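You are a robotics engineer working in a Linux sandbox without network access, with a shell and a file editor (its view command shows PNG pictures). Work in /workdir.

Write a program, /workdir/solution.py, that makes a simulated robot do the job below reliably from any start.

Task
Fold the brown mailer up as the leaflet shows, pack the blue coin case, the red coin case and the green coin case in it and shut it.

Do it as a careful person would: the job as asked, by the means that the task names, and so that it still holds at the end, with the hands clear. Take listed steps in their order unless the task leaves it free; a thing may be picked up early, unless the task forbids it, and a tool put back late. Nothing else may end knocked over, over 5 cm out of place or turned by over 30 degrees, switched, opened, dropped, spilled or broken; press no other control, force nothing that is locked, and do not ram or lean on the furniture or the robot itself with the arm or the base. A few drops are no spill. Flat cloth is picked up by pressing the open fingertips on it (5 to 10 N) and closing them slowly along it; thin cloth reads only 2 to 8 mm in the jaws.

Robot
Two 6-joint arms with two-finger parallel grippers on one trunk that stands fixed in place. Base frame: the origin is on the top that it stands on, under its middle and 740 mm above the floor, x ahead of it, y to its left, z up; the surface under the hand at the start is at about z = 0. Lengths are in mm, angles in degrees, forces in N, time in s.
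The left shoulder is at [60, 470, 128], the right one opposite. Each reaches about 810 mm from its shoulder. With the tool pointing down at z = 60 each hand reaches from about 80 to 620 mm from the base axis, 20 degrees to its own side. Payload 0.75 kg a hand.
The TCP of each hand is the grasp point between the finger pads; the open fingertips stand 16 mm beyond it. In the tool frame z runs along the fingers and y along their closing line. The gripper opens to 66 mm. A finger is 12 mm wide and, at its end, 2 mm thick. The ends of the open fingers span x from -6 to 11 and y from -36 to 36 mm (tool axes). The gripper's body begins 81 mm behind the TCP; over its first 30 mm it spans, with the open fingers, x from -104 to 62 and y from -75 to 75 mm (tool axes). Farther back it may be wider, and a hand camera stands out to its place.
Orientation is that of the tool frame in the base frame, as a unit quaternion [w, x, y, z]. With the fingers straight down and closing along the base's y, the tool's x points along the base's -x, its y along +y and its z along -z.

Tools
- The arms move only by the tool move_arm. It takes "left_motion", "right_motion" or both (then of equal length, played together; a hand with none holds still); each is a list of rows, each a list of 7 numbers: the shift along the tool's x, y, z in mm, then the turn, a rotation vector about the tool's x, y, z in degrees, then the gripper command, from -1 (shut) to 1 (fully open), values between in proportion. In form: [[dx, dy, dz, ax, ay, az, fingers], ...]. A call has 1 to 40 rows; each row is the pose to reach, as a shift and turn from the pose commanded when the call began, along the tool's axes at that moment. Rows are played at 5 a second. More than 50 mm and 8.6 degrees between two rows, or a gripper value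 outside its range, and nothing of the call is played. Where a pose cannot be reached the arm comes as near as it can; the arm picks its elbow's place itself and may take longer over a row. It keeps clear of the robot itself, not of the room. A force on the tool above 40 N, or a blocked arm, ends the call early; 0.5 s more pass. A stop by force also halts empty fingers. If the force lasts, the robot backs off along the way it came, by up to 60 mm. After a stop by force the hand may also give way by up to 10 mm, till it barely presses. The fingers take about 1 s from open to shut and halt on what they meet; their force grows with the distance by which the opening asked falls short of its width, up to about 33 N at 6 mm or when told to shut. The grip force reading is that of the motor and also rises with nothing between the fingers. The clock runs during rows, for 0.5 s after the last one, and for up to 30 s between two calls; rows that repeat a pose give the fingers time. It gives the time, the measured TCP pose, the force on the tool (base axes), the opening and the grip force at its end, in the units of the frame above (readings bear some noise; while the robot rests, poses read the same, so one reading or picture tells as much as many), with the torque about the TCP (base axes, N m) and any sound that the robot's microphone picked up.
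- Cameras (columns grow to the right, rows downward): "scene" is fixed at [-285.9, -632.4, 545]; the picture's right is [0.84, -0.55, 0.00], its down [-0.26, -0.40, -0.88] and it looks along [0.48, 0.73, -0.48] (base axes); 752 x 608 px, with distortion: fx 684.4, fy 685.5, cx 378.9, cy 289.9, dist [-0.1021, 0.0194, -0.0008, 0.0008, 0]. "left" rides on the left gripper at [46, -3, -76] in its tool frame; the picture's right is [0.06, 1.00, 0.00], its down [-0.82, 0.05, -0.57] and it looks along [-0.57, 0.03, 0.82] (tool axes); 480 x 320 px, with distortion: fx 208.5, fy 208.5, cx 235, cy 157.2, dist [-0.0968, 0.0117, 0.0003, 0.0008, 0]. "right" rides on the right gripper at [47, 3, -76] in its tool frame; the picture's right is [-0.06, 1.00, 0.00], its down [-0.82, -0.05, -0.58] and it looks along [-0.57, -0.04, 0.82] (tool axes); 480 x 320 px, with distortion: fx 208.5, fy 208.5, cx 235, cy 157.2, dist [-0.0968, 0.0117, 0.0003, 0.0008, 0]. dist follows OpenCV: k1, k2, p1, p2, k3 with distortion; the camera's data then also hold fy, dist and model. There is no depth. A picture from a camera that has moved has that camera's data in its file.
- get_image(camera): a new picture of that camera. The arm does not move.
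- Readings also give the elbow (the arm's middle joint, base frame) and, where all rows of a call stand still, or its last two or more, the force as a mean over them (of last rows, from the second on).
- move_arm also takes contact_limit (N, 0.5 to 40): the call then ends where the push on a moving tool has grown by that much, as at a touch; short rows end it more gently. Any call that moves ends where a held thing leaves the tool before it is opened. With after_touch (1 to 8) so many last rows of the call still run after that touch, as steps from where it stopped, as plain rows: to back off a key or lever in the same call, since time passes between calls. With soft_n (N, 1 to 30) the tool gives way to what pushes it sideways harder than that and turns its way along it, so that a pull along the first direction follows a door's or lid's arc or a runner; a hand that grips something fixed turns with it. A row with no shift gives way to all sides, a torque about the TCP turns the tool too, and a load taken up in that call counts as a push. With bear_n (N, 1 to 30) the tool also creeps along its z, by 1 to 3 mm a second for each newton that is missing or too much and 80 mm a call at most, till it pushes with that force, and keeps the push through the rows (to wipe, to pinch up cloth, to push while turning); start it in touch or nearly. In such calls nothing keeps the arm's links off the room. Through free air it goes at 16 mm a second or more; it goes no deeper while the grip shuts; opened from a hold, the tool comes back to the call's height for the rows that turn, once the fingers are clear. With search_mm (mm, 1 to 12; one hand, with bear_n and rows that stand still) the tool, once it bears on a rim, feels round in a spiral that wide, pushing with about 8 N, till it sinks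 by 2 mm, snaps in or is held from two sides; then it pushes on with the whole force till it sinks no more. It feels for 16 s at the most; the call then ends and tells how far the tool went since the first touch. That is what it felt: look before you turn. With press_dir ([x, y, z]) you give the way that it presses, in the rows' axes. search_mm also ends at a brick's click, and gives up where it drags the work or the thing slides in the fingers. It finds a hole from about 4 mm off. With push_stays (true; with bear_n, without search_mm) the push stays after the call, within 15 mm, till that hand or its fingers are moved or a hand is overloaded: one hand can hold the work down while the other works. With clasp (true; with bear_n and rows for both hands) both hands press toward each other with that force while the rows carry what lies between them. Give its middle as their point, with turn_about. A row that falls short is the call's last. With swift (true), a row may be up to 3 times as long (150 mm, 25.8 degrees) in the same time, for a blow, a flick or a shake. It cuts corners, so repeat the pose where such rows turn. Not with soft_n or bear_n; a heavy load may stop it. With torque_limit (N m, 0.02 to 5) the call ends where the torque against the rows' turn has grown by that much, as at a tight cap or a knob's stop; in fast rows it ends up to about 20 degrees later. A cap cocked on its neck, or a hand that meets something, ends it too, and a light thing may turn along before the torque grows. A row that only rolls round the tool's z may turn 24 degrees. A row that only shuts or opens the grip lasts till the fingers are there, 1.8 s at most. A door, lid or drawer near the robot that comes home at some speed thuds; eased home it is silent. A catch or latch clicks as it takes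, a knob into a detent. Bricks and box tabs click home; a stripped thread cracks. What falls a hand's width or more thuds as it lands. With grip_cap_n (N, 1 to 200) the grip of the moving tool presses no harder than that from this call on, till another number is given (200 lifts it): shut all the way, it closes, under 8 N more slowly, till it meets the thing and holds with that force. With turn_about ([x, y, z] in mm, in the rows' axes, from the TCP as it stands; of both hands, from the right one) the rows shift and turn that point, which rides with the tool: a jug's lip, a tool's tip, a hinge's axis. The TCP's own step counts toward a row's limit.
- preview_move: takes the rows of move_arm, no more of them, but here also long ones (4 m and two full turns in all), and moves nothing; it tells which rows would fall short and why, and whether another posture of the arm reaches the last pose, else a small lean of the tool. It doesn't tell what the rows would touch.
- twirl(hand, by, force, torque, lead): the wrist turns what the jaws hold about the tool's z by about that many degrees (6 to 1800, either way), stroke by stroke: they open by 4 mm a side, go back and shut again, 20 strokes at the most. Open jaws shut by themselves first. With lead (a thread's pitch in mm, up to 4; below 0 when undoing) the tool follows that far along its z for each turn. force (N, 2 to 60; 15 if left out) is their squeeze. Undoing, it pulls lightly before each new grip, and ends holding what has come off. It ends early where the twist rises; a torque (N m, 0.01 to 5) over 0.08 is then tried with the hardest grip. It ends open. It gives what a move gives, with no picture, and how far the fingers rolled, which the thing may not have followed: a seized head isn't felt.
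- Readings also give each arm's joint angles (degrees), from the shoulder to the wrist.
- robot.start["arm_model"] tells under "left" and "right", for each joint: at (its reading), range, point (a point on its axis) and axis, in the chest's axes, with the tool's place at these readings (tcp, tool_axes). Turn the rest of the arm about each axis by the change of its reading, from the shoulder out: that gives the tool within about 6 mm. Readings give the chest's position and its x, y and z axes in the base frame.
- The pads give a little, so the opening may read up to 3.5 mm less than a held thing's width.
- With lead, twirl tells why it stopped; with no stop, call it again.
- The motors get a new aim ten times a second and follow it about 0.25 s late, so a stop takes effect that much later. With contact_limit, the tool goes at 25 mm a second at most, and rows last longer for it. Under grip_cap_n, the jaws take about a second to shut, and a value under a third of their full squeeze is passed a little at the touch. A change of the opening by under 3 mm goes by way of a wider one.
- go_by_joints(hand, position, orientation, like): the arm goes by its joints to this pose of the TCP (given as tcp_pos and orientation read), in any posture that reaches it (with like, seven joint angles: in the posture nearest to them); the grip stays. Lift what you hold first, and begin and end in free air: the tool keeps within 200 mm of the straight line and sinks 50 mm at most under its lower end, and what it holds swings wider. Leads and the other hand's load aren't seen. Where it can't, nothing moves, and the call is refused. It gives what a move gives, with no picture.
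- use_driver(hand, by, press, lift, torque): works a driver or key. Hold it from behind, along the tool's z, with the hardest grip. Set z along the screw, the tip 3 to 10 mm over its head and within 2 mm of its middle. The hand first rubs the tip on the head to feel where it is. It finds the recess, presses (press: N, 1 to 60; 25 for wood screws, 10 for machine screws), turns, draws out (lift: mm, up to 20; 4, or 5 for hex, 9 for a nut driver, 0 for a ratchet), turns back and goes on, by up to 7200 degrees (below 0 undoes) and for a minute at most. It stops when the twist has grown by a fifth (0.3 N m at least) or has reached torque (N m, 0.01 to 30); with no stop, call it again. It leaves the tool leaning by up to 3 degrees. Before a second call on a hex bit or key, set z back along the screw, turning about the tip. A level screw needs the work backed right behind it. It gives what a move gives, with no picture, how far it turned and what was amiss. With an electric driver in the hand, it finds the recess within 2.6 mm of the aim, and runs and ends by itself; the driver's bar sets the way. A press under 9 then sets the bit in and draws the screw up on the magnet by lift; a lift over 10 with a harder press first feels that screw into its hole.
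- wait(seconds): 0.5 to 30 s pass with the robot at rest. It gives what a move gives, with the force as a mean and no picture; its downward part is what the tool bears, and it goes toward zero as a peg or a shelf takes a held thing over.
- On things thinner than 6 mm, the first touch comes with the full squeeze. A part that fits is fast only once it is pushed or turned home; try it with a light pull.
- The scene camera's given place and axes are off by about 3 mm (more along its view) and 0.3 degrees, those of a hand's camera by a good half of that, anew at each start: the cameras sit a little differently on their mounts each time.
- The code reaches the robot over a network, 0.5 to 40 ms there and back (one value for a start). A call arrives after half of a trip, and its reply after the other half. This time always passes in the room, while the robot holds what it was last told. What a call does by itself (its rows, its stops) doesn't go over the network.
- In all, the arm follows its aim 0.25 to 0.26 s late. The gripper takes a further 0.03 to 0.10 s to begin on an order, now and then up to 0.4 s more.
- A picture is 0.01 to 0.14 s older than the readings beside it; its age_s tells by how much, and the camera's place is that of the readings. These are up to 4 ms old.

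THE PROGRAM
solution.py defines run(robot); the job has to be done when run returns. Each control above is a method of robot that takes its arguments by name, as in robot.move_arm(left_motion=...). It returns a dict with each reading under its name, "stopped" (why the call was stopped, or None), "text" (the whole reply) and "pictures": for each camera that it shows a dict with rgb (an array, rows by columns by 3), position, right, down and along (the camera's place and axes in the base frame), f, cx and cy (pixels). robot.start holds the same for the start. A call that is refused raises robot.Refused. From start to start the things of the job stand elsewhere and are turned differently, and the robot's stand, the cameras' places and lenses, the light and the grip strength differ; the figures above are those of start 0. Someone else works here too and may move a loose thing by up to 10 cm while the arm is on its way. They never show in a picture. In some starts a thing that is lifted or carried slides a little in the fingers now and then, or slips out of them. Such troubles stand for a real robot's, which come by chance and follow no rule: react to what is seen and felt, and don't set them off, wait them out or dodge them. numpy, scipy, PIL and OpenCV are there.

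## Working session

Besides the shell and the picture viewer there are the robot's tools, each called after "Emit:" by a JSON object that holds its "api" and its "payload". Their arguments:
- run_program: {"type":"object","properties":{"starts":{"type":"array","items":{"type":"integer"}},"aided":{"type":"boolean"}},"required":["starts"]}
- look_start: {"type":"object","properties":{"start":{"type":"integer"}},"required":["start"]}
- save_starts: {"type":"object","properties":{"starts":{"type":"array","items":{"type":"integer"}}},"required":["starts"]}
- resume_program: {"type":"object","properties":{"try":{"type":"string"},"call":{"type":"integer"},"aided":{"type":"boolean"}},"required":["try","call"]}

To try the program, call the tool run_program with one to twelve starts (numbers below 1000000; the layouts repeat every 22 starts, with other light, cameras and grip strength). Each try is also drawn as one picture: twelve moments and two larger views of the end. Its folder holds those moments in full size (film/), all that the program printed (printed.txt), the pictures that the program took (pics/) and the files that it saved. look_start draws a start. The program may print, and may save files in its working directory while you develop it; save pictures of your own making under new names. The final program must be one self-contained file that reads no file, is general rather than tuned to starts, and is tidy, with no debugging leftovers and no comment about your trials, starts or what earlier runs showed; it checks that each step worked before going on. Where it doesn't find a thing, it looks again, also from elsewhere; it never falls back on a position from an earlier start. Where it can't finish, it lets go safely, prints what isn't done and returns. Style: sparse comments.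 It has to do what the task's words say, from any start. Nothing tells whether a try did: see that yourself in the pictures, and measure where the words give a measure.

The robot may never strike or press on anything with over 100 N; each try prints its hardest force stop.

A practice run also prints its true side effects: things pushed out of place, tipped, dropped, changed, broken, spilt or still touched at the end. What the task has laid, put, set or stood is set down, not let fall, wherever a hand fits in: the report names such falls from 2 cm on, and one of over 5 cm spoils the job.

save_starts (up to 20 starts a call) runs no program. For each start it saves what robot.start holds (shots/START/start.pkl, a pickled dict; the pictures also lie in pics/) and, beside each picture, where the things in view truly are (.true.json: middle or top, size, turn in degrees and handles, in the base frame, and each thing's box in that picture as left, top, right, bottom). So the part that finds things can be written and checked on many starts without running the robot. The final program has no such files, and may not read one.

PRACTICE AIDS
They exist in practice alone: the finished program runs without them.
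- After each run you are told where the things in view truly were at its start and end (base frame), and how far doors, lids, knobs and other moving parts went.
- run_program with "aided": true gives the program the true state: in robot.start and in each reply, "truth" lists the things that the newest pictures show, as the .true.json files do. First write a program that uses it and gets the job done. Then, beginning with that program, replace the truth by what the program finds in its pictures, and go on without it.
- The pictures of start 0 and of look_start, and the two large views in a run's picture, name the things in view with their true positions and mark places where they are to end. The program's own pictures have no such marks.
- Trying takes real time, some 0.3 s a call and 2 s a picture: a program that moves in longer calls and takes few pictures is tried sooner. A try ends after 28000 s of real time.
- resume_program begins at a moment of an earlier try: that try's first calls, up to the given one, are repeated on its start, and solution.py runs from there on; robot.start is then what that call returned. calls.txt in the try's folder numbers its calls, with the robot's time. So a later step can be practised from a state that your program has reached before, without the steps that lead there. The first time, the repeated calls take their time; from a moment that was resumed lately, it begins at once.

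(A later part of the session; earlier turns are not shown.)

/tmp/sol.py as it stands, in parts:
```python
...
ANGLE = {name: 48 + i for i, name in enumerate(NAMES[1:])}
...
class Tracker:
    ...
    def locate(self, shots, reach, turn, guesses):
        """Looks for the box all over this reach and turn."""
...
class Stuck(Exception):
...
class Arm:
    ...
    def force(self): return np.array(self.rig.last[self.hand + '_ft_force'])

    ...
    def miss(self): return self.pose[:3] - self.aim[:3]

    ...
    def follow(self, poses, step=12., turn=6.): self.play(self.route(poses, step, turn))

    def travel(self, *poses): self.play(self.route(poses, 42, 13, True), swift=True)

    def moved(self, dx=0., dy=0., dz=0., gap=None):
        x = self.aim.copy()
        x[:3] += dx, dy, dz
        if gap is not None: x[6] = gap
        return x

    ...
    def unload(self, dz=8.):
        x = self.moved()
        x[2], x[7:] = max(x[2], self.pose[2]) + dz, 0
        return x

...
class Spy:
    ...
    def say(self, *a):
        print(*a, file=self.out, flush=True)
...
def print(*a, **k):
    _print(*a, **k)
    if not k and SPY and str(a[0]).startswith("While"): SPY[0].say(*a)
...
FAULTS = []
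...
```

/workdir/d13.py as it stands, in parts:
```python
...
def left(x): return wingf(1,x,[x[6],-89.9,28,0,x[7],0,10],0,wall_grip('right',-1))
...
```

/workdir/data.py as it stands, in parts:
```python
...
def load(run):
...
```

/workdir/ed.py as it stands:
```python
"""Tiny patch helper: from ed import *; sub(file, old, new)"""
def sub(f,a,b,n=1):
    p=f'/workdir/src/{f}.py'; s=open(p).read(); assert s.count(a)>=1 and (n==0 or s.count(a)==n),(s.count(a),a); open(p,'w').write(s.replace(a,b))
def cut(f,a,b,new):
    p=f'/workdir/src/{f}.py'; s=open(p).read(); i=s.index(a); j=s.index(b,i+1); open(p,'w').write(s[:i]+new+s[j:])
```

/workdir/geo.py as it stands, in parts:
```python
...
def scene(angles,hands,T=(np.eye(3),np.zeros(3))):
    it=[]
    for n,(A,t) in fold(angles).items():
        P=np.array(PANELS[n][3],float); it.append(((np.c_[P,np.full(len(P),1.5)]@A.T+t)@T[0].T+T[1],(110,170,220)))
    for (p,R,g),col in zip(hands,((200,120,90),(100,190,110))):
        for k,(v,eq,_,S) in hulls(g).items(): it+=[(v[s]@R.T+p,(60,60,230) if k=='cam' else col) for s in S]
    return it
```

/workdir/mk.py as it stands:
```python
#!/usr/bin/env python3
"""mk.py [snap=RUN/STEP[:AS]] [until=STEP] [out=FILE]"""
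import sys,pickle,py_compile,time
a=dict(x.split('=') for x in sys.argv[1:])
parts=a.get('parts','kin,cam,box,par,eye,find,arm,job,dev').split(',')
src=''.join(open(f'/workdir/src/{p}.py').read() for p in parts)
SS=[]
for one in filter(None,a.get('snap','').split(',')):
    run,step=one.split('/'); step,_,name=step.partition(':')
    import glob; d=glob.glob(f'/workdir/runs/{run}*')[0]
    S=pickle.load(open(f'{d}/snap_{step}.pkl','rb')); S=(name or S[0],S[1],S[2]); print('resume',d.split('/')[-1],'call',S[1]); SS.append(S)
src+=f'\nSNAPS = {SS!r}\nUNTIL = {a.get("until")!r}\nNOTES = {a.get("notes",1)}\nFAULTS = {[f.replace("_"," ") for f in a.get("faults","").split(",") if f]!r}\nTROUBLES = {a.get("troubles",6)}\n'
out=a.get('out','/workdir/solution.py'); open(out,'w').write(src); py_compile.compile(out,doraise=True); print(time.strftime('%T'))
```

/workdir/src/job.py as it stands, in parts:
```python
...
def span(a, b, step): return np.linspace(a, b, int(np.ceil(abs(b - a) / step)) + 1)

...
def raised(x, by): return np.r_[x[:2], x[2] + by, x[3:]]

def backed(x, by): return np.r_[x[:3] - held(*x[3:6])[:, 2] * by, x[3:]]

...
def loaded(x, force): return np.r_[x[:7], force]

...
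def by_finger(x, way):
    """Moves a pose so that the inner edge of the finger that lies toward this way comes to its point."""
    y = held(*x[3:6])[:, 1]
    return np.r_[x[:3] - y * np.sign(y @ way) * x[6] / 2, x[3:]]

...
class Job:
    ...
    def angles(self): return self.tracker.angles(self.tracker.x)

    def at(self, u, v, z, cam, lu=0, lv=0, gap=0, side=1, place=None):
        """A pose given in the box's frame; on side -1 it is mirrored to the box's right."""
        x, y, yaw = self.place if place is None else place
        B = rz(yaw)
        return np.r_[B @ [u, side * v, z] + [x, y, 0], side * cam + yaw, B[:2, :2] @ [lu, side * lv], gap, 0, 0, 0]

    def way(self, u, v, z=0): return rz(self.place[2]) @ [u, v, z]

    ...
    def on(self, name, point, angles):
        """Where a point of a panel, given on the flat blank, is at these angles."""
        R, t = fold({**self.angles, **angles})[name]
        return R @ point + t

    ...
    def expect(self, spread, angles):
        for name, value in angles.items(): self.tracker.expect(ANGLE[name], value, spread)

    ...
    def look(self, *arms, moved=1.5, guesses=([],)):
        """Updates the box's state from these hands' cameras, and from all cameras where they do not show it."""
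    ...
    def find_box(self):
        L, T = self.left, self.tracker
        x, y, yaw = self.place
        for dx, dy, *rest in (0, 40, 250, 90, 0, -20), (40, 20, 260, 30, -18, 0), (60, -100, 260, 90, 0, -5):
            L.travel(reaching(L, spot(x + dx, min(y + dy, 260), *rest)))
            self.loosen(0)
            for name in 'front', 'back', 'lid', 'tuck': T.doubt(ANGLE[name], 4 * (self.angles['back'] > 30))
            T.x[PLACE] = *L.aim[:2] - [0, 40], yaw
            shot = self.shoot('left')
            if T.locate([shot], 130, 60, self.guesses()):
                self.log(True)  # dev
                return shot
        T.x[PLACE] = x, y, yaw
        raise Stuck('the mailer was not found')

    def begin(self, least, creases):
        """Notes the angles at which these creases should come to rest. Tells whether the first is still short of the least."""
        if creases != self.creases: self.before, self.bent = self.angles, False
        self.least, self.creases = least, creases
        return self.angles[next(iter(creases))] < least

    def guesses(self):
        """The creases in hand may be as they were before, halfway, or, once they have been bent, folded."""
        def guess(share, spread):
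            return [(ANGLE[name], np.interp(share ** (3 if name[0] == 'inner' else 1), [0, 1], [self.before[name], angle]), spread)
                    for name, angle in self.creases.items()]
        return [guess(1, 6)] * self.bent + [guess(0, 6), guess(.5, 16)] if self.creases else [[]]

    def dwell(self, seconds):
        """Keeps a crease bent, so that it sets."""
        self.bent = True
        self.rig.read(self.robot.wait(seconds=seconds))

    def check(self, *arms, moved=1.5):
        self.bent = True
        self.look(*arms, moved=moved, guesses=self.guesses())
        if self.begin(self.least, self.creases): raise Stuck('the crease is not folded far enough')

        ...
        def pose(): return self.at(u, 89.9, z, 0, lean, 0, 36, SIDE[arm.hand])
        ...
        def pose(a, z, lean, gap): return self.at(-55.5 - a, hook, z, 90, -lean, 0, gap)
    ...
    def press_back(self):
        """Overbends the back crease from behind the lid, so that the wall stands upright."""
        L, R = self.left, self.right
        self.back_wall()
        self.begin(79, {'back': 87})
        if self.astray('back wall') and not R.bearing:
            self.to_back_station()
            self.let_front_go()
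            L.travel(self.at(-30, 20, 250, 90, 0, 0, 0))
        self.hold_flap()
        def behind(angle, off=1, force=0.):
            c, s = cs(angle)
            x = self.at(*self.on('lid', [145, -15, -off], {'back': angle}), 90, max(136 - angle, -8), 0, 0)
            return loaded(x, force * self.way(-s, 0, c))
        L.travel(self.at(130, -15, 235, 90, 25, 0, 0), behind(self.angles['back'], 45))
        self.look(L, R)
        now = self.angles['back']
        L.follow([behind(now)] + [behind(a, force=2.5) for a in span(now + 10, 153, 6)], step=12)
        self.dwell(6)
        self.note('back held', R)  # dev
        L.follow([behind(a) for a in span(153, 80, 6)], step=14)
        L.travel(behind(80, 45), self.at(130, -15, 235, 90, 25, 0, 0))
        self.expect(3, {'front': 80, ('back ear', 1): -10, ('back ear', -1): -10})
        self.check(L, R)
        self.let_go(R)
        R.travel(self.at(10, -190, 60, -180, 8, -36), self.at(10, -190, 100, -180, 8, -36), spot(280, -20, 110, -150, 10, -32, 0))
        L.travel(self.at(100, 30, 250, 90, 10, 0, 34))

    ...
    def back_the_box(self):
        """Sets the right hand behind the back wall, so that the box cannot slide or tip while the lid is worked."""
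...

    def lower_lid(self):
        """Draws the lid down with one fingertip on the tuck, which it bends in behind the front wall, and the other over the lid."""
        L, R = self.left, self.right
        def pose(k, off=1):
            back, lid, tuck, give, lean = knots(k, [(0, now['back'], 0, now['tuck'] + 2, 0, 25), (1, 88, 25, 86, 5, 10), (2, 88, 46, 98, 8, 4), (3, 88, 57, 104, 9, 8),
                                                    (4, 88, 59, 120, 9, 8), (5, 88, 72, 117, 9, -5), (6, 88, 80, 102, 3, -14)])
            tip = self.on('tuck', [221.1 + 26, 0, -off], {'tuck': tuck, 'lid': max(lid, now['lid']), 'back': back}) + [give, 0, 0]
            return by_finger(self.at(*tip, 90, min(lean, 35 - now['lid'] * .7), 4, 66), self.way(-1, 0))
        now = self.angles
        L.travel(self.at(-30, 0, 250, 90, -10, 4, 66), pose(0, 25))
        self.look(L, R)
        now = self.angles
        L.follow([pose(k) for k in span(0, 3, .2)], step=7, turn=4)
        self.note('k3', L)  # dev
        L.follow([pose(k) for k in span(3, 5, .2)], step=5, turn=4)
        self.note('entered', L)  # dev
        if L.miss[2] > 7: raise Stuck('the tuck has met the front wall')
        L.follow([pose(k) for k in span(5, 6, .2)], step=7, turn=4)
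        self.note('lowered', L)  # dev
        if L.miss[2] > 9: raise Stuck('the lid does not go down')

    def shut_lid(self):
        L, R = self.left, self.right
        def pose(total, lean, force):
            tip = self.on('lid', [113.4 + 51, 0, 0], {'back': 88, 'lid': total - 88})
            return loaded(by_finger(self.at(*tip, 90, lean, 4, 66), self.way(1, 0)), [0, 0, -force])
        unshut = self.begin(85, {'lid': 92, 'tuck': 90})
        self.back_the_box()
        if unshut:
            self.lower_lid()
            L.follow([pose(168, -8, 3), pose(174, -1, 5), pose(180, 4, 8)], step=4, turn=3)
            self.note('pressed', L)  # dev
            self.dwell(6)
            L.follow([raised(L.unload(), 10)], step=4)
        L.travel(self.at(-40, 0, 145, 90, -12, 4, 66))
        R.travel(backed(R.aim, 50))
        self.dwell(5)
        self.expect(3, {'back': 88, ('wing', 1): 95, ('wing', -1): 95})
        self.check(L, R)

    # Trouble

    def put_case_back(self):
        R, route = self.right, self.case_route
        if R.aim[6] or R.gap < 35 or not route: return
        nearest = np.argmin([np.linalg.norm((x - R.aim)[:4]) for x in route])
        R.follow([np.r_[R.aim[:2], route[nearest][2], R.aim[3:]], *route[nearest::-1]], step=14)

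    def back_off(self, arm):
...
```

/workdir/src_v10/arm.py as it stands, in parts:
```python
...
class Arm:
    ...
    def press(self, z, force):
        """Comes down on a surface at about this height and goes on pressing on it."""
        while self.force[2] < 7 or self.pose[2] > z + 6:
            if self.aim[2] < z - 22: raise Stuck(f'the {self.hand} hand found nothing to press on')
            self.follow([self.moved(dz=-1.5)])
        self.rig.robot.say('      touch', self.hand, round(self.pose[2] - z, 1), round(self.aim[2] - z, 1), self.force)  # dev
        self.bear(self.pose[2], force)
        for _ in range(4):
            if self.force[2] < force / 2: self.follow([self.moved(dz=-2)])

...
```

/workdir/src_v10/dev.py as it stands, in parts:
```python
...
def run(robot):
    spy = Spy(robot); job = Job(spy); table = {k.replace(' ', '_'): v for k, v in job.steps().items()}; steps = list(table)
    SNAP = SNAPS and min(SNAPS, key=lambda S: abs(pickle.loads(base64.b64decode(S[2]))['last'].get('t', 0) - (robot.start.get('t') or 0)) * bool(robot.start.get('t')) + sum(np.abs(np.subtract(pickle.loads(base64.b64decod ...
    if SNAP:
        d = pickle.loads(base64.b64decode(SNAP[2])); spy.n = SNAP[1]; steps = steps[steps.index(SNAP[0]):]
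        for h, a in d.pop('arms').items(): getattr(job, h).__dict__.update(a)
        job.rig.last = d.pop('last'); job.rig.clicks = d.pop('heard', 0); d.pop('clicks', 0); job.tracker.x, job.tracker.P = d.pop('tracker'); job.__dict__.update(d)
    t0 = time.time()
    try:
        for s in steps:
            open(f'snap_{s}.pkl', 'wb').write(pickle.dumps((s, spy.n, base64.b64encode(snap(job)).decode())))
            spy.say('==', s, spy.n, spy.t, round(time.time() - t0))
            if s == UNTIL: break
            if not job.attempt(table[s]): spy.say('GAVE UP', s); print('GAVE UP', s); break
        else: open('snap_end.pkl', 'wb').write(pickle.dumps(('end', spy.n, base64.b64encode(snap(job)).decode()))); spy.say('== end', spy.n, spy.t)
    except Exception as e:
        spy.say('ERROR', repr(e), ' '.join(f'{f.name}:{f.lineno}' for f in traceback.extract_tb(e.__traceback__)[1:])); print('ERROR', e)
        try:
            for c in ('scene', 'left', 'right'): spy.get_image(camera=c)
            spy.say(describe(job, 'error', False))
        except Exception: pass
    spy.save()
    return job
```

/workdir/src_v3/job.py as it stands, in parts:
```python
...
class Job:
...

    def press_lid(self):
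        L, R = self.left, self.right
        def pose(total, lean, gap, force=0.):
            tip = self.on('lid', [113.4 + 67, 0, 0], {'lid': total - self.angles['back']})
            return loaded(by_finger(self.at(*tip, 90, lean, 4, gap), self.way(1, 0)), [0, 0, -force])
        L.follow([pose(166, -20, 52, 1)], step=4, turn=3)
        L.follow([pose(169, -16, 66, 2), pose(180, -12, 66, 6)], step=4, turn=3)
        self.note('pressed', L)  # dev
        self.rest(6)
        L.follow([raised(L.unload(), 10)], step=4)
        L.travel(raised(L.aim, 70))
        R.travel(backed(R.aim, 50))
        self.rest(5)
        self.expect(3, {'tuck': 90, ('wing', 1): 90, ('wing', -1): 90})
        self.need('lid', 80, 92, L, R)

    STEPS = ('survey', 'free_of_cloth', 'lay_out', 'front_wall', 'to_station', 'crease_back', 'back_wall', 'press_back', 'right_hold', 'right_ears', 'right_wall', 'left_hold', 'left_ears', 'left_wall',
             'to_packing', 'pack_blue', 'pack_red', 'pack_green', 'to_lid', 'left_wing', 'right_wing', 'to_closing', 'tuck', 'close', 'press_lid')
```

View /workdir/v/a.png

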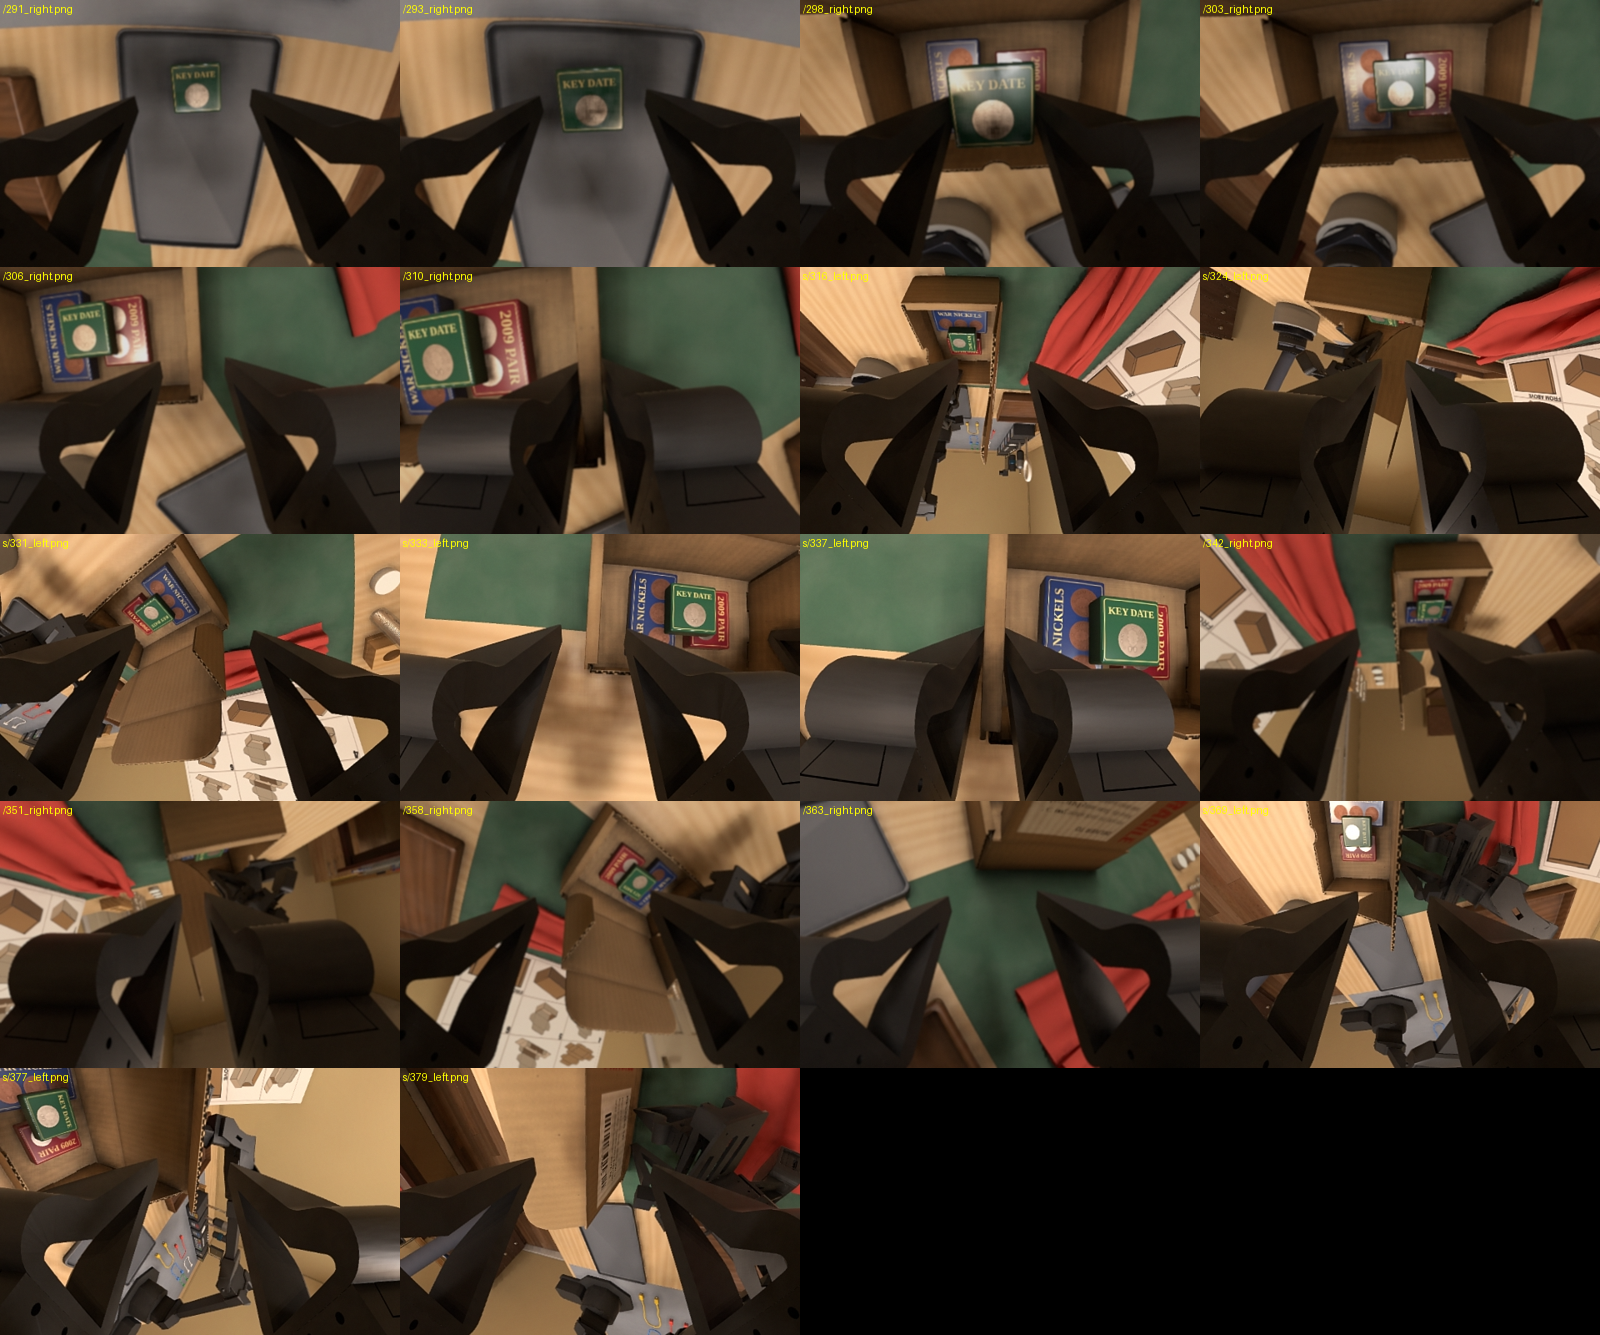

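```bash
cd /workdir; python3 - <<'E'
from ed import *
cut('arm',"        while self.force[2] < 7 or self.pose[2] > z + 6:","        self.rig.robot.say('      touch'","""        while (self.force[2] < 7 or self.pose[2] > z + 6) and self.miss[2] < 15:
            if self.aim[2] < z - 26: raise Stuck(f'the {self.hand} hand found nothing to press on')
            self.follow([self.moved(dz=-1.5)])
""")
sub('job',"""        if L.miss[2] > 9: raise Stuck('the lid does not go down')
""","""        if L.miss[2] > 9: raise Stuck('the tuck does not go in')
        L.follow([on_lid(168, -8, 3), on_lid(174, -1, 5), on_lid(179, 4, 6)], step=4, turn=3)
        self.note('pressed', L)  # dev
        self.dwell(3)
        L.follow([raised(L.unload(), 32)], step=10)
""")
sub('job',"""        now = self.angles
        L.travel(self.at(-30, 0, 250, 90, -10, 4, 66), pose(0, 25))""","""        def on_lid(total, lean, force): return by_finger(self.lid_pose(51, total, lean, 66, force), self.way(1, 0))
        self.back_the_box()
        now = self.angles
        L.travel(self.at(-30, 0, 250, 90, -10, 4, 66), pose(0, 25))""")
sub('job',"""    def lower_lid(self):""","""    def lid_pose(self, r, total, lean, gap, force):
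        \"\"\"A pose that presses on the lid this far from its hinge, when it has turned by this total from flat.\"\"\"
        return loaded(self.at(*self.on('lid', [113.4 + r, 0, 0], {'back': 88, 'lid': total - 88}), 90, lean, 4, gap), [0, 0, -force])

    def lower_lid(self):""")
cut('job',"    def shut_lid(self):","    # Trouble","""    def press_lid(self):
        \"\"\"Presses the lid home near its front edge, and feels that it is down.\"\"\"
        L = self.left
        L.travel(raised(self.lid_pose(86, 160, 0, 0, 0), 18))
        L.follow([self.lid_pose(86, total, 0, 0, force) for total, force in ((160, 1), (174, 3), (179, 3))], step=7)
        self.note('home', L)  # dev
        if L.miss[2] > 8: raise Stuck('the lid does not go down')
        self.dwell(5)
        L.follow([raised(L.unload(), 6)], step=4)
        L.travel(self.at(-30, 20, 175, 90, -5, 8, 66))

    def view_lid(self): self.left.travel(self.at(-15, 135, 165, 90, 0, 20, 66), self.at(-15, 135, 120, 90, 0, 27, 66))

    def shut_lid(self):
        L, R = self.left, self.right
        self.begin(84, {'lid': 92, 'tuck': 90})
        if self.bent:
            self.view_lid()
            self.look(L, moved=4, guesses=[*self.guesses(), [(ANGLE['lid'], 72, 6), (ANGLE['tuck'], 100, 6)]])
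            L.travel(L.moved(dz=110))
        if self.angles['back'] + self.angles['lid'] < 156 or self.angles['tuck'] < 70: self.lower_lid()
        self.press_lid()
        if R.aim[2] < 60: R.travel(backed(R.aim, 50))
        self.view_lid()
        self.dwell(4)
        self.expect(3, {'back': 88, ('wing', 1): 95, ('wing', -1): 95})
        self.check(L, moved=3)
        L.travel(L.moved(dz=45))

""")
sub('job',"if T.locate([shot], 130, 60, self.guesses()):","if T.locate([shot], 130, 60, self.guesses() + [[]] * bool(self.creases)):")
E
./mk.py troubles=5 && timeout 300 python3 fake.py start=20 lim=5 2>&1 | tail -12; grep -n "def put_tray_back" -A18 src/job.py | head -5
```

```text
13:40:47
  t=484 lower_lid<shut_lid<attempt  n=5 L:tuck/rail=-15@2 L:lid/g1=-14@1 L:lid/rail=4@4
  t=486 lower_lid<shut_lid<attempt  n=3 L:tuck/rail=-15@0
  t=487 lower_lid<shut_lid<attempt  n=7 L:tuck/big=-20@6 L:tuck/rail=-10@2 L:lid/rail=2@6
  t=492 lower_lid<shut_lid<attempt  n=4 L:tuck/rail=-15@1 L:tuck/g1=-9@3 L:lid/rail=3@0
  t=493 press_lid<shut_lid<attempt swift n=7 L:tuck/g1=-10@0 L:tuck/rail=3@4
  t=495 press_lid<shut_lid<attempt  n=7 L:tuck/rail=-15@4 L:tuck/big=-15@6
  t=502 press_lid<shut_lid<attempt  n=4 L:tuck/rail=-15@3 L:tuck/big=-14@0
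  t=503 press_lid<shut_lid<attempt swift n=7 L:tuck/rail=-15@0 L:tuck/f1=4@3
  t=506 view_lid<shut_lid<attempt swift n=6 L:tuck/f1=-1@1
  t=522 put_tray_back<attempt swift n=5 R:outerR/f-1=5@0
== end 307 538.6000000000005

246:    def put_tray_back(self):
247-        """Pushes the shut mailer off the place where the tray stood, and slides the tray there."""
248-        R = self.right
249-        if self.tray_home is None: return
250-        corners = self.placed(np.array([[u, -94, 0] for u in (-57, 57)]))
```

```bash
cd /workdir; python3 - <<'E'
from ed import *
sub('job',"""        now = self.angles
        L.follow([pose(k) for k in span(0, 3, .2)]""","""        now, self.bent = self.angles, True
        L.follow([pose(k) for k in span(0, 3, .2)]""")
sub('dev',"""    t0 = time.time()
""","""    t0 = time.time()
    if 'mix' in FAULTS:
        x, y = [t['centre'][:2] for t in robot.start['truth'] if t['name'] == 'brown mailer'][0]
        if (round(x), round(y)) not in ((64, 169), (57, 178)): FAULTS[:] = [['lowered'], ['entered'], ['k3'], [], [], []][int(round(x) + round(y)) % 6]
        spy.say('faults', FAULTS)
""")
E
./mk.py troubles=5 faults=mix; python3 - <<'E'
import json,glob
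for s in range(22):
    f=glob.glob(f'/workdir/shots/{s}/pics/*scene.true.json') or glob.glob(f'/workdir/shots/{s}/*/*scene*true.json')
    if f:
        d=json.load(open(f[0])); d=d if isinstance(d,list) else d.get('things',d)
        m=[t for t in d if t['name']=='brown mailer']
        if m: print(s,m[0]['centre'],int(round(m[0]['centre'][0])+round(m[0]['centre'][1]))%6,end='; ')
        else: print(s,'NONE')
E
python3 - <<'E'
import pickle,glob
L=pickle.load(open('/workdir/runs/073_start42/log.pkl','rb')); print([t['name'] for t in L[0][2]['truth']][:6])
E
```

```text
13:41:38
0 [119.0, 211.0, 2.0] 0; 1 [56.0, 194.0, 2.0] 4; 2 [107.0, 254.0, 2.0] 1; 3 [122.0, 155.0, 2.0] 1; 4 [29.0, 206.0, 2.0] 1; 5 [126.0, 250.0, 2.0] 4; 6 [57.0, 178.0, 2.0] 1; 7 [127.0, 150.0, 2.0] 1; 8 [64.0, 169.0, 2.0] 5; 9 [106.0, 166.0, 2.0] 2; 10 [60.0, 206.0, 2.0] 2; 11 [106.0, 201.0, 2.0] 1; 12 [90.0, 258.0, 2.0] 0; 13 [93.0, 196.0, 2.0] 1; 14 [58.0, 242.0, 2.0] 0; 15 [59.0, 179.0, 2.0] 4; 16 [129.0, 183.0, 2.0] 0; 17 [136.0, 144.0, 2.0] 4; 18 [63.0, 230.0, 2.0] 5; 19 [86.0, 197.0, 2.0] 1; 20 [69.0, 282.0, 2.0] 3; 21 [95.0, 196.0, 2.0] 3; ['brown mailer', 'blue coin case', 'brown mailer inside', 'red coin case', 'green coin case', 'microphone']
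```

Emit:
{"api": "run_program", "payload": {"starts": [138,140,144,145,146,147,148,149,150,151,152,153], "aided": true}}

```text
start 138: the program ran to its end; ended at 569 s after 406 calls; force stops 0; side effects: none; picture: runs/077_start138/film.png
truly, at the start (base frame, mm): brown mailer middle [57.0, 178.0, 2.0], turned -75.0 degrees; blue coin case middle [63.0, -183.0, 12.0], turned -89.0 degrees; brown mailer inside top [61.0, 179.0, 3.0], turned -75.0 degrees; red coin case middle [148.0, -186.0, 12.0], turned -97.0 degrees; green coin case middle [233.0, -189.0, 12.0], turned -86.0 degrees; red cloth middle [432.0, 130.0, 10.0], its own corners [[387.0, 323.0, 1.0], [374.0, -62.0, 1.0], [503.0, -63.0, 1.0], [478.0, 325.0, 2.0]], 41% lying open; brown mailer right lid wing middle [246.0, 122.0, 2.0], turned to 0.0 degrees (shut 90.0, open 0.0); brown tray middle [460.0, -230.0, 15.0], turned -90.0 degrees; brown mailer tuck flap middle [295.0, 243.0, 2.0], turned to -0.0 degrees (shut 90.0, open 0.0); brown mailer lid middle [219.0, 222.0, 2.0], turned to -0.0 degrees (shut 90.0, open 0.0); brown mailer right back ear middle [167.0, 90.0, 2.0], turned to 0.0 degrees (shut 90.0, open 0.0); grey goods tray middle [148.0, -186.0, 6.0], turned -92.0 degrees; brown mailer back wall middle [139.0, 200.0, 2.0], turned to -0.0 degrees (shut 90.0, open 0.0); leaflet middle [622.0, 152.0, 133.0], turned -94.0 degrees; brown mailer right wall top middle [98.0, 29.0, 2.0], turned to 0.0 degrees (shut 90.0, open 0.0); brown mailer right outer wall middle [89.0, 60.0, 2.0], turned to -0.0 degrees (shut 90.0, open 0.0)
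truly, at the end (base frame, mm): brown mailer back wall middle [252.0, 103.0, 31.0], turned to 85.5 degrees (shut 90.0, open 0.0); brown mailer lid middle [203.0, 120.0, 59.0], turned to 94.7 degrees (shut 90.0, open 0.0); brown mailer right back ear middle [200.0, 26.0, 31.0], turned to 89.5 degrees (shut 90.0, open 0.0); brown mailer left wall top middle [227.0, 208.0, 60.0], turned to 80.2 degrees (shut 90.0, open 0.0); brown mailer right lid wing middle [177.0, 45.0, 38.0], turned to 96.2 degrees (shut 90.0, open 0.0); brown mailer right wall top middle [169.0, 37.0, 60.0], turned to 77.6 degrees (shut 90.0, open 0.0); brown mailer right inner wall middle [170.0, 40.0, 32.0], turned to 101.5 degrees (shut 90.0, open 0.0); brown mailer right outer wall middle [168.0, 34.0, 31.0], turned to 89.6 degrees (shut 90.0, open 0.0); brown mailer left lid wing middle [229.0, 196.0, 38.0], turned to 96.1 degrees (shut 90.0, open 0.0); brown mailer left outer wall middle [228.0, 211.0, 31.0], turned to 89.6 degrees (shut 90.0, open 0.0); brown mailer left inner wall middle [226.0, 204.0, 32.0], turned to 99.0 degrees (shut 90.0, open 0.0); red cloth middle [432.0, 130.0, 10.0], its own corners [[387.0, 323.0, 1.0], [374.0, -62.0, 1.0], [503.0, -63.0, 1.0], [478.0, 325.0, 2.0]], 41% lying open; brown mailer right front ear middle [138.0, 47.0, 31.0], turned to 89.5 degrees (shut 90.0, open 0.0); brown mailer tuck flap middle [150.0, 138.0, 33.0], turned to 83.9 degrees (shut 90.0, open 0.0); brown mailer front wall middle [144.0, 141.0, 30.0], turned to 86.5 degrees (shut 90.0, open 0.0); white push cap middle [350.0, 413.0, 7.0], turned 90.0 degrees
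truly, parts that move: brown mailer right lid wing turns from 90 (shut) to 0 (open) degrees: 0 at the start, -0.4 to 166.7 on the way, 96.2 at the end; brown mailer tuck flap turns from 90 (shut) to 0 (open) degrees: -0 at the start, -0 to 108.9 on the way, 83.9 at the end; brown mailer lid turns from 90 (shut) to 0 (open) degrees: -0 at the start, -0.1 to 94.8 on the way, 94.7 at the end; brown mailer right back ear turns from 90 (shut) to 0 (open) degrees: 0 at the start, -27.3 to 153.4 on the way, 89.5 at the end; brown mailer back wall turns from 90 (shut) to 0 (open) degrees: -0 at the start, -0.1 to 147.5 on the way, 85.5 at the end; brown mailer right wall top turns from 90 (shut) to 0 (open) degrees: 0 at the start, 0 to 89.6 on the way, 77.6 at the end; brown mailer right outer wall turns from 90 (shut) to 0 (open) degrees: -0 at the start, -0.2 to 90.6 on the way, 89.6 at the end; brown mailer left back ear turns from 90 (shut) to 0 (open) degrees: 0 at the start, -11.2 to 158.3 on the way, 89.5 at the end
Letting go: the green coin case is not where it was.

start 140: the program ran to its end; ended at 557 s after 386 calls; force stops 0; side effects: none; picture: runs/077_start140/film.png
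truly, at the start (base frame, mm): brown mailer middle [64.0, 169.0, 2.0], turned -109.0 degrees; blue coin case middle [147.0, -106.0, 12.0], turned -176.0 degrees; brown mailer inside top [68.0, 168.0, 3.0], turned -109.0 degrees; red coin case middle [148.0, -191.0, 12.0], turned 176.0 degrees; green coin case middle [149.0, -276.0, 12.0], turned -173.0 degrees; brown mailer tuck flap middle [298.0, 91.0, 2.0], turned to -0.0 degrees (shut 90.0, open 0.0); red cloth middle [432.0, 180.0, 10.0], its own corners [[387.0, 373.0, 1.0], [374.0, -13.0, 1.0], [503.0, -13.0, 1.0], [478.0, 375.0, 2.0]], 41% lying open; brown mailer lid middle [223.0, 116.0, 2.0], turned to -0.0 degrees (shut 90.0, open 0.0); brown mailer left lid wing middle [256.0, 213.0, 2.0], turned to 0.0 degrees (shut 90.0, open 0.0); brown tray middle [460.0, -180.0, 15.0], turned -90.0 degrees; brown mailer right lid wing middle [190.0, 18.0, 2.0], turned to 0.0 degrees (shut 90.0, open 0.0); brown mailer back wall middle [144.0, 142.0, 2.0], turned to -0.0 degrees (shut 90.0, open 0.0); grey goods tray middle [148.0, -191.0, 6.0], turned -179.0 degrees; brown mailer left back ear middle [179.0, 251.0, 2.0], turned to 0.0 degrees (shut 90.0, open 0.0); leaflet middle [621.0, 177.0, 133.0], turned -92.0 degrees; brown mailer right back ear middle [106.0, 34.0, 2.0], turned to 0.0 degrees (shut 90.0, open 0.0)
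truly, at the end (base frame, mm): brown mailer middle [200.0, 122.0, 2.0], turned -109.0 degrees; brown mailer back wall middle [254.0, 103.0, 31.0], turned to 86.5 degrees (shut 90.0, open 0.0); brown mailer lid middle [204.0, 120.0, 59.0], turned to 93.8 degrees (shut 90.0, open 0.0); brown mailer right back ear middle [202.0, 26.0, 31.0], turned to 89.5 degrees (shut 90.0, open 0.0); brown mailer right lid wing middle [178.0, 45.0, 38.0], turned to 96.2 degrees (shut 90.0, open 0.0); brown mailer left wall top middle [229.0, 207.0, 60.0], turned to 80.0 degrees (shut 90.0, open 0.0); brown mailer right wall top middle [171.0, 36.0, 60.0], turned to 78.2 degrees (shut 90.0, open 0.0); brown mailer right inner wall middle [172.0, 40.0, 32.0], turned to 101.0 degrees (shut 90.0, open 0.0); brown mailer right outer wall middle [170.0, 33.0, 31.0], turned to 89.6 degrees (shut 90.0, open 0.0); brown mailer left lid wing middle [229.0, 196.0, 38.0], turned to 97.5 degrees (shut 90.0, open 0.0); brown mailer left outer wall middle [230.0, 210.0, 31.0], turned to 89.6 degrees (shut 90.0, open 0.0); brown mailer left inner wall middle [227.0, 204.0, 32.0], turned to 99.2 degrees (shut 90.0, open 0.0); brown mailer tuck flap middle [152.0, 138.0, 33.0], turned to 85.0 degrees (shut 90.0, open 0.0); brown mailer front wall middle [146.0, 140.0, 30.0], turned to 86.9 degrees (shut 90.0, open 0.0); red cloth middle [432.0, 180.0, 10.0], its own corners [[387.0, 373.0, 1.0], [374.0, -13.0, 1.0], [503.0, -13.0, 1.0], [478.0, 375.0, 2.0]], 41% lying open; white push cap middle [350.0, 462.0, 7.0], turned 90.0 degrees
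truly, parts that move: brown mailer tuck flap turns from 90 (shut) to 0 (open) degrees: -0 at the start, -0 to 108.4 on the way, 85 at the end; brown mailer lid turns from 90 (shut) to 0 (open) degrees: -0 at the start, -0 to 93.8 on the way, 93.8 at the end; brown mailer left lid wing turns from 90 (shut) to 0 (open) degrees: 0 at the start, 0 to 168.8 on the way, 97.5 at the end; brown mailer right lid wing turns from 90 (shut) to 0 (open) degrees: 0 at the start, 0 to 166.5 on the way, 96.2 at the end; brown mailer back wall turns from 90 (shut) to 0 (open) degrees: -0 at the start, -0 to 148 on the way, 86.5 at the end; brown mailer left back ear turns from 90 (shut) to 0 (open) degrees: 0 at the start, -11.6 to 165 on the way, 89.6 at the end; brown mailer right back ear turns from 90 (shut) to 0 (open) degrees: 0 at the start, -27.8 to 153.6 on the way, 89.5 at the end; brown mailer left outer wall turns from 90 (shut) to 0 (open) degrees: -0 at the start, -0 to 90.6 on the way, 89.6 at the end

start 144: the program ran to its end; ended at 632 s after 437 calls; force stops 0; side effects: none; picture: runs/077_start144/film.png
truly, at the start (base frame, mm): brown mailer middle [90.0, 258.0, 2.0], turned -64.0 degrees; blue coin case middle [56.0, -153.0, 12.0], turned -89.0 degrees; brown mailer inside top [94.0, 259.0, 3.0], turned -64.0 degrees; red coin case middle [141.0, -157.0, 12.0], turned -97.0 degrees; green coin case middle [226.0, -160.0, 12.0], turned -86.0 degrees; brown mailer right inner wall middle [172.0, 90.0, 2.0], turned to 0.0 degrees (shut 90.0, open 0.0); brown mailer right wall top middle [158.0, 118.0, 2.0], turned to 0.0 degrees (shut 90.0, open 0.0); full nickel tube middle [415.0, 512.0, 42.0], turned 90.0 degrees; brown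 mailer tuck flap middle [312.0, 366.0, 2.0], turned to -0.0 degrees (shut 90.0, open 0.0); brown mailer right back ear middle [215.0, 191.0, 2.0], turned to 0.0 degrees (shut 90.0, open 0.0); brown mailer right outer wall middle [144.0, 147.0, 2.0], turned to -0.0 degrees (shut 90.0, open 0.0); white push cap middle [350.0, 512.0, 7.0], turned 90.0 degrees; brown mailer lid middle [241.0, 331.0, 2.0], turned to -0.0 degrees (shut 90.0, open 0.0); grey goods tray middle [141.0, -157.0, 6.0], turned -92.0 degrees; brown tray middle [460.0, -130.0, 15.0], turned -90.0 degrees; full nickel tube middle [415.0, 575.0, 42.0], turned 90.0 degrees
truly, at the end (base frame, mm): brown mailer left wall top middle [230.0, 206.0, 60.0], turned to 78.8 degrees (shut 90.0, open 0.0); brown mailer left lid wing middle [230.0, 195.0, 38.0], turned to 95.8 degrees (shut 90.0, open 0.0); brown mailer left outer wall middle [231.0, 209.0, 31.0], turned to 89.6 degrees (shut 90.0, open 0.0); brown mailer left inner wall middle [229.0, 203.0, 32.0], turned to 100.3 degrees (shut 90.0, open 0.0); brown mailer lid middle [204.0, 120.0, 59.0], turned to 93.5 degrees (shut 90.0, open 0.0); grey goods tray middle [141.0, -156.0, 6.0], turned -92.0 degrees; brown mailer right wall top middle [169.0, 36.0, 60.0], turned to 76.9 degrees (shut 90.0, open 0.0); brown mailer front wall middle [146.0, 141.0, 30.0], turned to 87.5 degrees (shut 90.0, open 0.0); brown mailer right outer wall middle [168.0, 33.0, 31.0], turned to 89.6 degrees (shut 90.0, open 0.0); brown mailer right lid wing middle [176.0, 45.0, 38.0], turned to 96.6 degrees (shut 90.0, open 0.0); brown mailer right inner wall middle [170.0, 40.0, 33.0], turned to 102.3 degrees (shut 90.0, open 0.0); brown mailer back wall middle [253.0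, 102.0, 31.0], turned to 86.8 degrees (shut 90.0, open 0.0); red cloth middle [432.0, 230.0, 10.0], its own corners [[387.0, 423.0, 1.0], [374.0, 37.0, 1.0], [503.0, 37.0, 1.0], [478.0, 425.0, 2.0]], 41% lying open; brown tray middle [460.0, -130.0, 15.0], turned -90.0 degrees; yellow plug middle [248.0, -356.0, 6.0], turned 0.0 degrees; yellow plug middle [202.0, -356.0, 6.0], turned 0.0 degrees
truly, parts that move: brown mailer right inner wall turns from 90 (shut) to 0 (open) degrees: 0 at the start, 0 to 119.3 on the way, 102.3 at the end; brown mailer right wall top turns from 90 (shut) to 0 (open) degrees: 0 at the start, 0 to 87.7 on the way, 76.9 at the end; brown mailer tuck flap turns from 90 (shut) to 0 (open) degrees: -0 at the start, -0 to 106.7 on the way, 85.4 at the end; brown mailer right back ear turns from 90 (shut) to 0 (open) degrees: 0 at the start, -27.1 to 153.3 on the way, 89.5 at the end; brown mailer right outer wall turns from 90 (shut) to 0 (open) degrees: -0 at the start, -0.8 to 90.6 on the way, 89.6 at the end; brown mailer lid turns from 90 (shut) to 0 (open) degrees: -0 at the start, -0 to 93.5 on the way, 93.5 at the end; brown mailer front wall turns from 90 (shut) to 0 (open) degrees: 0 at the start, 0 to 140.2 on the way, 87.5 at the end; brown mailer back wall turns from 90 (shut) to 0 (open) degrees: -0 at the start, -0 to 147.6 on the way, 86.8 at the end
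Letting go: the blue coin case is not where it was.
Letting go: the red coin case is not where it was.
Letting go: injected at lowered.

start 145: the program ran to its end; ended at 748 s after 468 calls; force stops 0; side effects: none; picture: runs/077_start145/film.png
truly, at the start (base frame, mm): brown mailer middle [93.0, 196.0, 2.0], turned -73.0 degrees; blue coin case middle [211.0, -319.0, 12.0], turned 55.0 degrees; red coin case middle [144.0, -266.0, 12.0], turned 47.0 degrees; green coin case middle [78.0, -213.0, 12.0], turned 58.0 degrees; red cloth middle [432.0, 130.0, 10.0], its own corners [[387.0, 323.0, 1.0], [374.0, -63.0, 1.0], [503.0, -63.0, 1.0], [478.0, 325.0, 2.0]], 41% lying open; brown mailer right lid wing middle [284.0, 146.0, 2.0], turned to 0.0 degrees (shut 90.0, open 0.0); brown mailer right back ear middle [205.0, 111.0, 2.0], turned to 0.0 degrees (shut 90.0, open 0.0); leaflet middle [607.0, 104.0, 133.0], turned -90.0 degrees; brown mailer right inner wall middle [147.0, 18.0, 2.0], turned to 0.0 degrees (shut 90.0, open 0.0); brown mailer right wall top middle [138.0, 48.0, 2.0], turned to 0.0 degrees (shut 90.0, open 0.0); brown mailer right outer wall middle [128.0, 79.0, 2.0], turned to -0.0 degrees (shut 90.0, open 0.0); brown mailer lid middle [253.0, 245.0, 2.0], turned to -0.0 degrees (shut 90.0, open 0.0); brown mailer tuck flap middle [329.0, 268.0, 2.0], turned to -0.0 degrees (shut 90.0, open 0.0); brown mailer back wall middle [174.0, 221.0, 2.0], turned to -0.0 degrees (shut 90.0, open 0.0); brown tray middle [460.0, -230.0, 15.0], turned -90.0 degrees; grey goods tray middle [144.0, -266.0, 6.0], turned 52.0 degrees
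truly, at the end (base frame, mm): brown mailer middle [300.0, -64.0, 2.0], turned -127.0 degrees; blue coin case middle [318.0, -29.0, 11.0], turned 142.0 degrees; brown mailer inside top [303.0, -67.0, 3.0], turned -127.0 degrees; red coin case middle [282.0, -83.0, 11.0], turned 142.0 degrees; green coin case middle [297.0, -54.0, 27.0], turned 55.0 degrees; brown mailer right lid wing middle [262.0, -135.0, 95.0], turned to 96.1 degrees (shut 90.0, open 0.0); brown mailer tuck flap middle [282.0, -51.0, 149.0], turned to 65.0 degrees (shut 90.0, open 0.0); brown mailer lid middle [325.0, -82.0, 106.0], turned to 34.3 degrees (shut 90.0, open 0.0); brown mailer right wall top middle [246.0, -136.0, 60.0], turned to 77.4 degrees (shut 90.0, open 0.0); brown mailer right inner wall middle [248.0, -133.0, 33.0], turned to 101.7 degrees (shut 90.0, open 0.0); brown mailer right outer wall middle [244.0, -139.0, 31.0], turned to 89.6 degrees (shut 90.0, open 0.0); brown mailer front wall middle [255.0, -30.0, 30.0], turned to 87.9 degrees (shut 90.0, open 0.0); brown mailer back wall middle [346.0, -98.0, 31.0], turned to 87.0 degrees (shut 90.0, open 0.0); brown mailer left lid wing middle [357.0, -7.0, 95.0], turned to 96.2 degrees (shut 90.0, open 0.0); brown mailer left wall top middle [354.0, 8.0, 60.0], turned to 79.0 degrees (shut 90.0, open 0.0); brown mailer left inner wall middle [352.0, 5.0, 32.0], turned to 100.2 degrees (shut 90.0, open 0.0)
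truly, parts that move: brown mailer right lid wing turns from 90 (shut) to 0 (open) degrees: 0 at the start, -0.2 to 166.7 on the way, 96.1 at the end; brown mailer right back ear turns from 90 (shut) to 0 (open) degrees: 0 at the start, -26.5 to 154.5 on the way, 89.5 at the end; brown mailer right inner wall turns from 90 (shut) to 0 (open) degrees: 0 at the start, 0 to 119.3 on the way, 101.7 at the end; brown mailer right wall top turns from 90 (shut) to 0 (open) degrees: 0 at the start, 0 to 89.9 on the way, 77.4 at the end; brown mailer right outer wall turns from 90 (shut) to 0 (open) degrees: -0 at the start, -0.6 to 90.5 on the way, 89.6 at the end; brown mailer lid turns from 90 (shut) to 0 (open) degrees: -0 at the start, -0.1 to 64.6 on the way, 34.3 at the end; brown mailer tuck flap turns from 90 (shut) to 0 (open) degrees: -0 at the start, -0 to 114.7 on the way, 65 at the end; brown mailer back wall turns from 90 (shut) to 0 (open) degrees: -0 at the start, -0 to 147.4 on the way, 87 at the end
Letting go: injected at entered.
Letting go: the mailer has shifted.
Letting go: the mailer has shifted.
Letting go: the mailer has shifted.
GAVE UP shutting_the_lid

start 146: the program ran to its end; ended at 563 s after 390 calls; force stops 0; side effects: none; picture: runs/077_start146/film.png
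truly, at the start (base frame, mm): brown mailer middle [58.0, 242.0, 2.0], turned -54.0 degrees; blue coin case middle [213.0, -137.0, 12.0], turned 98.0 degrees; brown mailer inside top [61.0, 244.0, 3.0], turned -54.0 degrees; red coin case middle [128.0, -144.0, 12.0], turned 90.0 degrees; green coin case middle [44.0, -151.0, 12.0], turned 101.0 degrees; full nickel tube middle [415.0, 512.0, 42.0], turned 90.0 degrees; brown mailer right inner wall middle [167.0, 90.0, 2.0], turned to 0.0 degrees (shut 90.0, open 0.0); white push cap middle [350.0, 512.0, 7.0], turned 90.0 degrees; full nickel tube middle [415.0, 575.0, 42.0], turned 90.0 degrees; white push cap middle [350.0, 575.0, 7.0], turned 90.0 degrees; brown mailer tuck flap middle [258.0, 386.0, 2.0], turned to -0.0 degrees (shut 90.0, open 0.0); brown tray middle [460.0, -130.0, 15.0], turned -90.0 degrees; grey goods tray middle [128.0, -144.0, 6.0], turned 95.0 degrees; brown mailer right outer wall middle [129.0, 142.0, 2.0], turned to -0.0 degrees (shut 90.0, open 0.0); full nickel tube middle [415.0, 637.0, 42.0], turned 90.0 degrees; brown mailer right back ear middle [192.0, 198.0, 2.0], turned to 0.0 degrees (shut 90.0, open 0.0)
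truly, at the end (base frame, mm): brown mailer left wall top middle [240.0, 208.0, 60.0], turned to 80.0 degrees (shut 90.0, open 0.0); brown mailer left lid wing middle [241.0, 196.0, 38.0], turned to 97.2 degrees (shut 90.0, open 0.0); brown mailer left outer wall middle [241.0, 211.0, 31.0], turned to 89.6 degrees (shut 90.0, open 0.0); brown mailer left inner wall middle [239.0, 204.0, 32.0], turned to 99.1 degrees (shut 90.0, open 0.0); brown mailer lid middle [216.0, 121.0, 59.0], turned to 93.9 degrees (shut 90.0, open 0.0); brown mailer right wall top middle [181.0, 38.0, 60.0], turned to 79.0 degrees (shut 90.0, open 0.0); brown mailer right back ear middle [212.0, 27.0, 31.0], turned to 89.5 degrees (shut 90.0, open 0.0); brown mailer tuck flap middle [163.0, 139.0, 34.0], turned to 84.8 degrees (shut 90.0, open 0.0); grey goods tray middle [128.0, -144.0, 6.0], turned 95.0 degrees; brown mailer front wall middle [157.0, 142.0, 30.0], turned to 86.8 degrees (shut 90.0, open 0.0); brown mailer right outer wall middle [180.0, 34.0, 31.0], turned to 89.6 degrees (shut 90.0, open 0.0); brown mailer right lid wing middle [189.0, 46.0, 38.0], turned to 96.7 degrees (shut 90.0, open 0.0); brown mailer right inner wall middle [182.0, 41.0, 32.0], turned to 100.2 degrees (shut 90.0, open 0.0); brown mailer back wall middle [265.0, 104.0, 31.0], turned to 86.1 degrees (shut 90.0, open 0.0); brown mailer right front ear middle [150.0, 48.0, 31.0], turned to 89.5 degrees (shut 90.0, open 0.0); red cloth middle [432.0, 230.0, 10.0], its own corners [[387.0, 423.0, 1.0], [374.0, 37.0, 1.0], [503.0, 37.0, 1.0], [478.0, 425.0, 2.0]], 41% lying open
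truly, parts that move: brown mailer right inner wall turns from 90 (shut) to 0 (open) degrees: 0 at the start, 0 to 114.2 on the way, 100.2 at the end; brown mailer tuck flap turns from 90 (shut) to 0 (open) degrees: -0 at the start, -0 to 102.4 on the way, 84.8 at the end; brown mailer right outer wall turns from 90 (shut) to 0 (open) degrees: -0 at the start, -0.1 to 90.5 on the way, 89.6 at the end; brown mailer right back ear turns from 90 (shut) to 0 (open) degrees: 0 at the start, -27.8 to 153.3 on the way, 89.5 at the end; brown mailer back wall turns from 90 (shut) to 0 (open) degrees: -0 at the start, -0.2 to 148.1 on the way, 86.1 at the end; brown mailer front wall turns from 90 (shut) to 0 (open) degrees: 0 at the start, 0 to 141.3 on the way, 86.8 at the end; brown mailer right front ear turns from 90 (shut) to 0 (open) degrees: -0 at the start, -13.6 to 158.7 on the way, 89.5 at the end; brown mailer lid turns from 90 (shut) to 0 (open) degrees: -0 at the start, -0 to 93.9 on the way, 93.9 at the end
Letting go: injected at lowered.

start 147: the program ran to its end; ended at 560 s after 381 calls; force stops 0; side effects: none; picture: runs/077_start147/film.png
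truly, at the start (base frame, mm): brown mailer middle [59.0, 179.0, 2.0], turned -101.0 degrees; blue coin case middle [59.0, -228.0, 12.0], turned -98.0 degrees; brown mailer inside top [63.0, 178.0, 3.0], turned -101.0 degrees; red coin case middle [142.0, -244.0, 12.0], turned -106.0 degrees; green coin case middle [226.0, -259.0, 12.0], turned -95.0 degrees; brown mailer tuck flap middle [301.0, 130.0, 2.0], turned to -0.0 degrees (shut 90.0, open 0.0); red cloth middle [432.0, 130.0, 10.0], its own corners [[387.0, 323.0, 1.0], [374.0, -63.0, 1.0], [503.0, -63.0, 1.0], [478.0, 325.0, 2.0]], 41% lying open; brown mailer right lid wing middle [204.0, 45.0, 2.0], turned to 0.0 degrees (shut 90.0, open 0.0); brown mailer lid middle [223.0, 146.0, 2.0], turned to -0.0 degrees (shut 90.0, open 0.0); brown mailer right back ear middle [118.0, 51.0, 2.0], turned to 0.0 degrees (shut 90.0, open 0.0); brown tray middle [460.0, -230.0, 15.0], turned -90.0 degrees; leaflet middle [619.0, 138.0, 133.0], turned -93.0 degrees; brown mailer left lid wing middle [245.0, 247.0, 2.0], turned to 0.0 degrees (shut 90.0, open 0.0); brown mailer back wall middle [142.0, 162.0, 2.0], turned to -0.0 degrees (shut 90.0, open 0.0); grey goods tray middle [142.0, -244.0, 6.0], turned -101.0 degrees; ring light middle [465.0, -480.0, 126.0], turned -90.0 degrees
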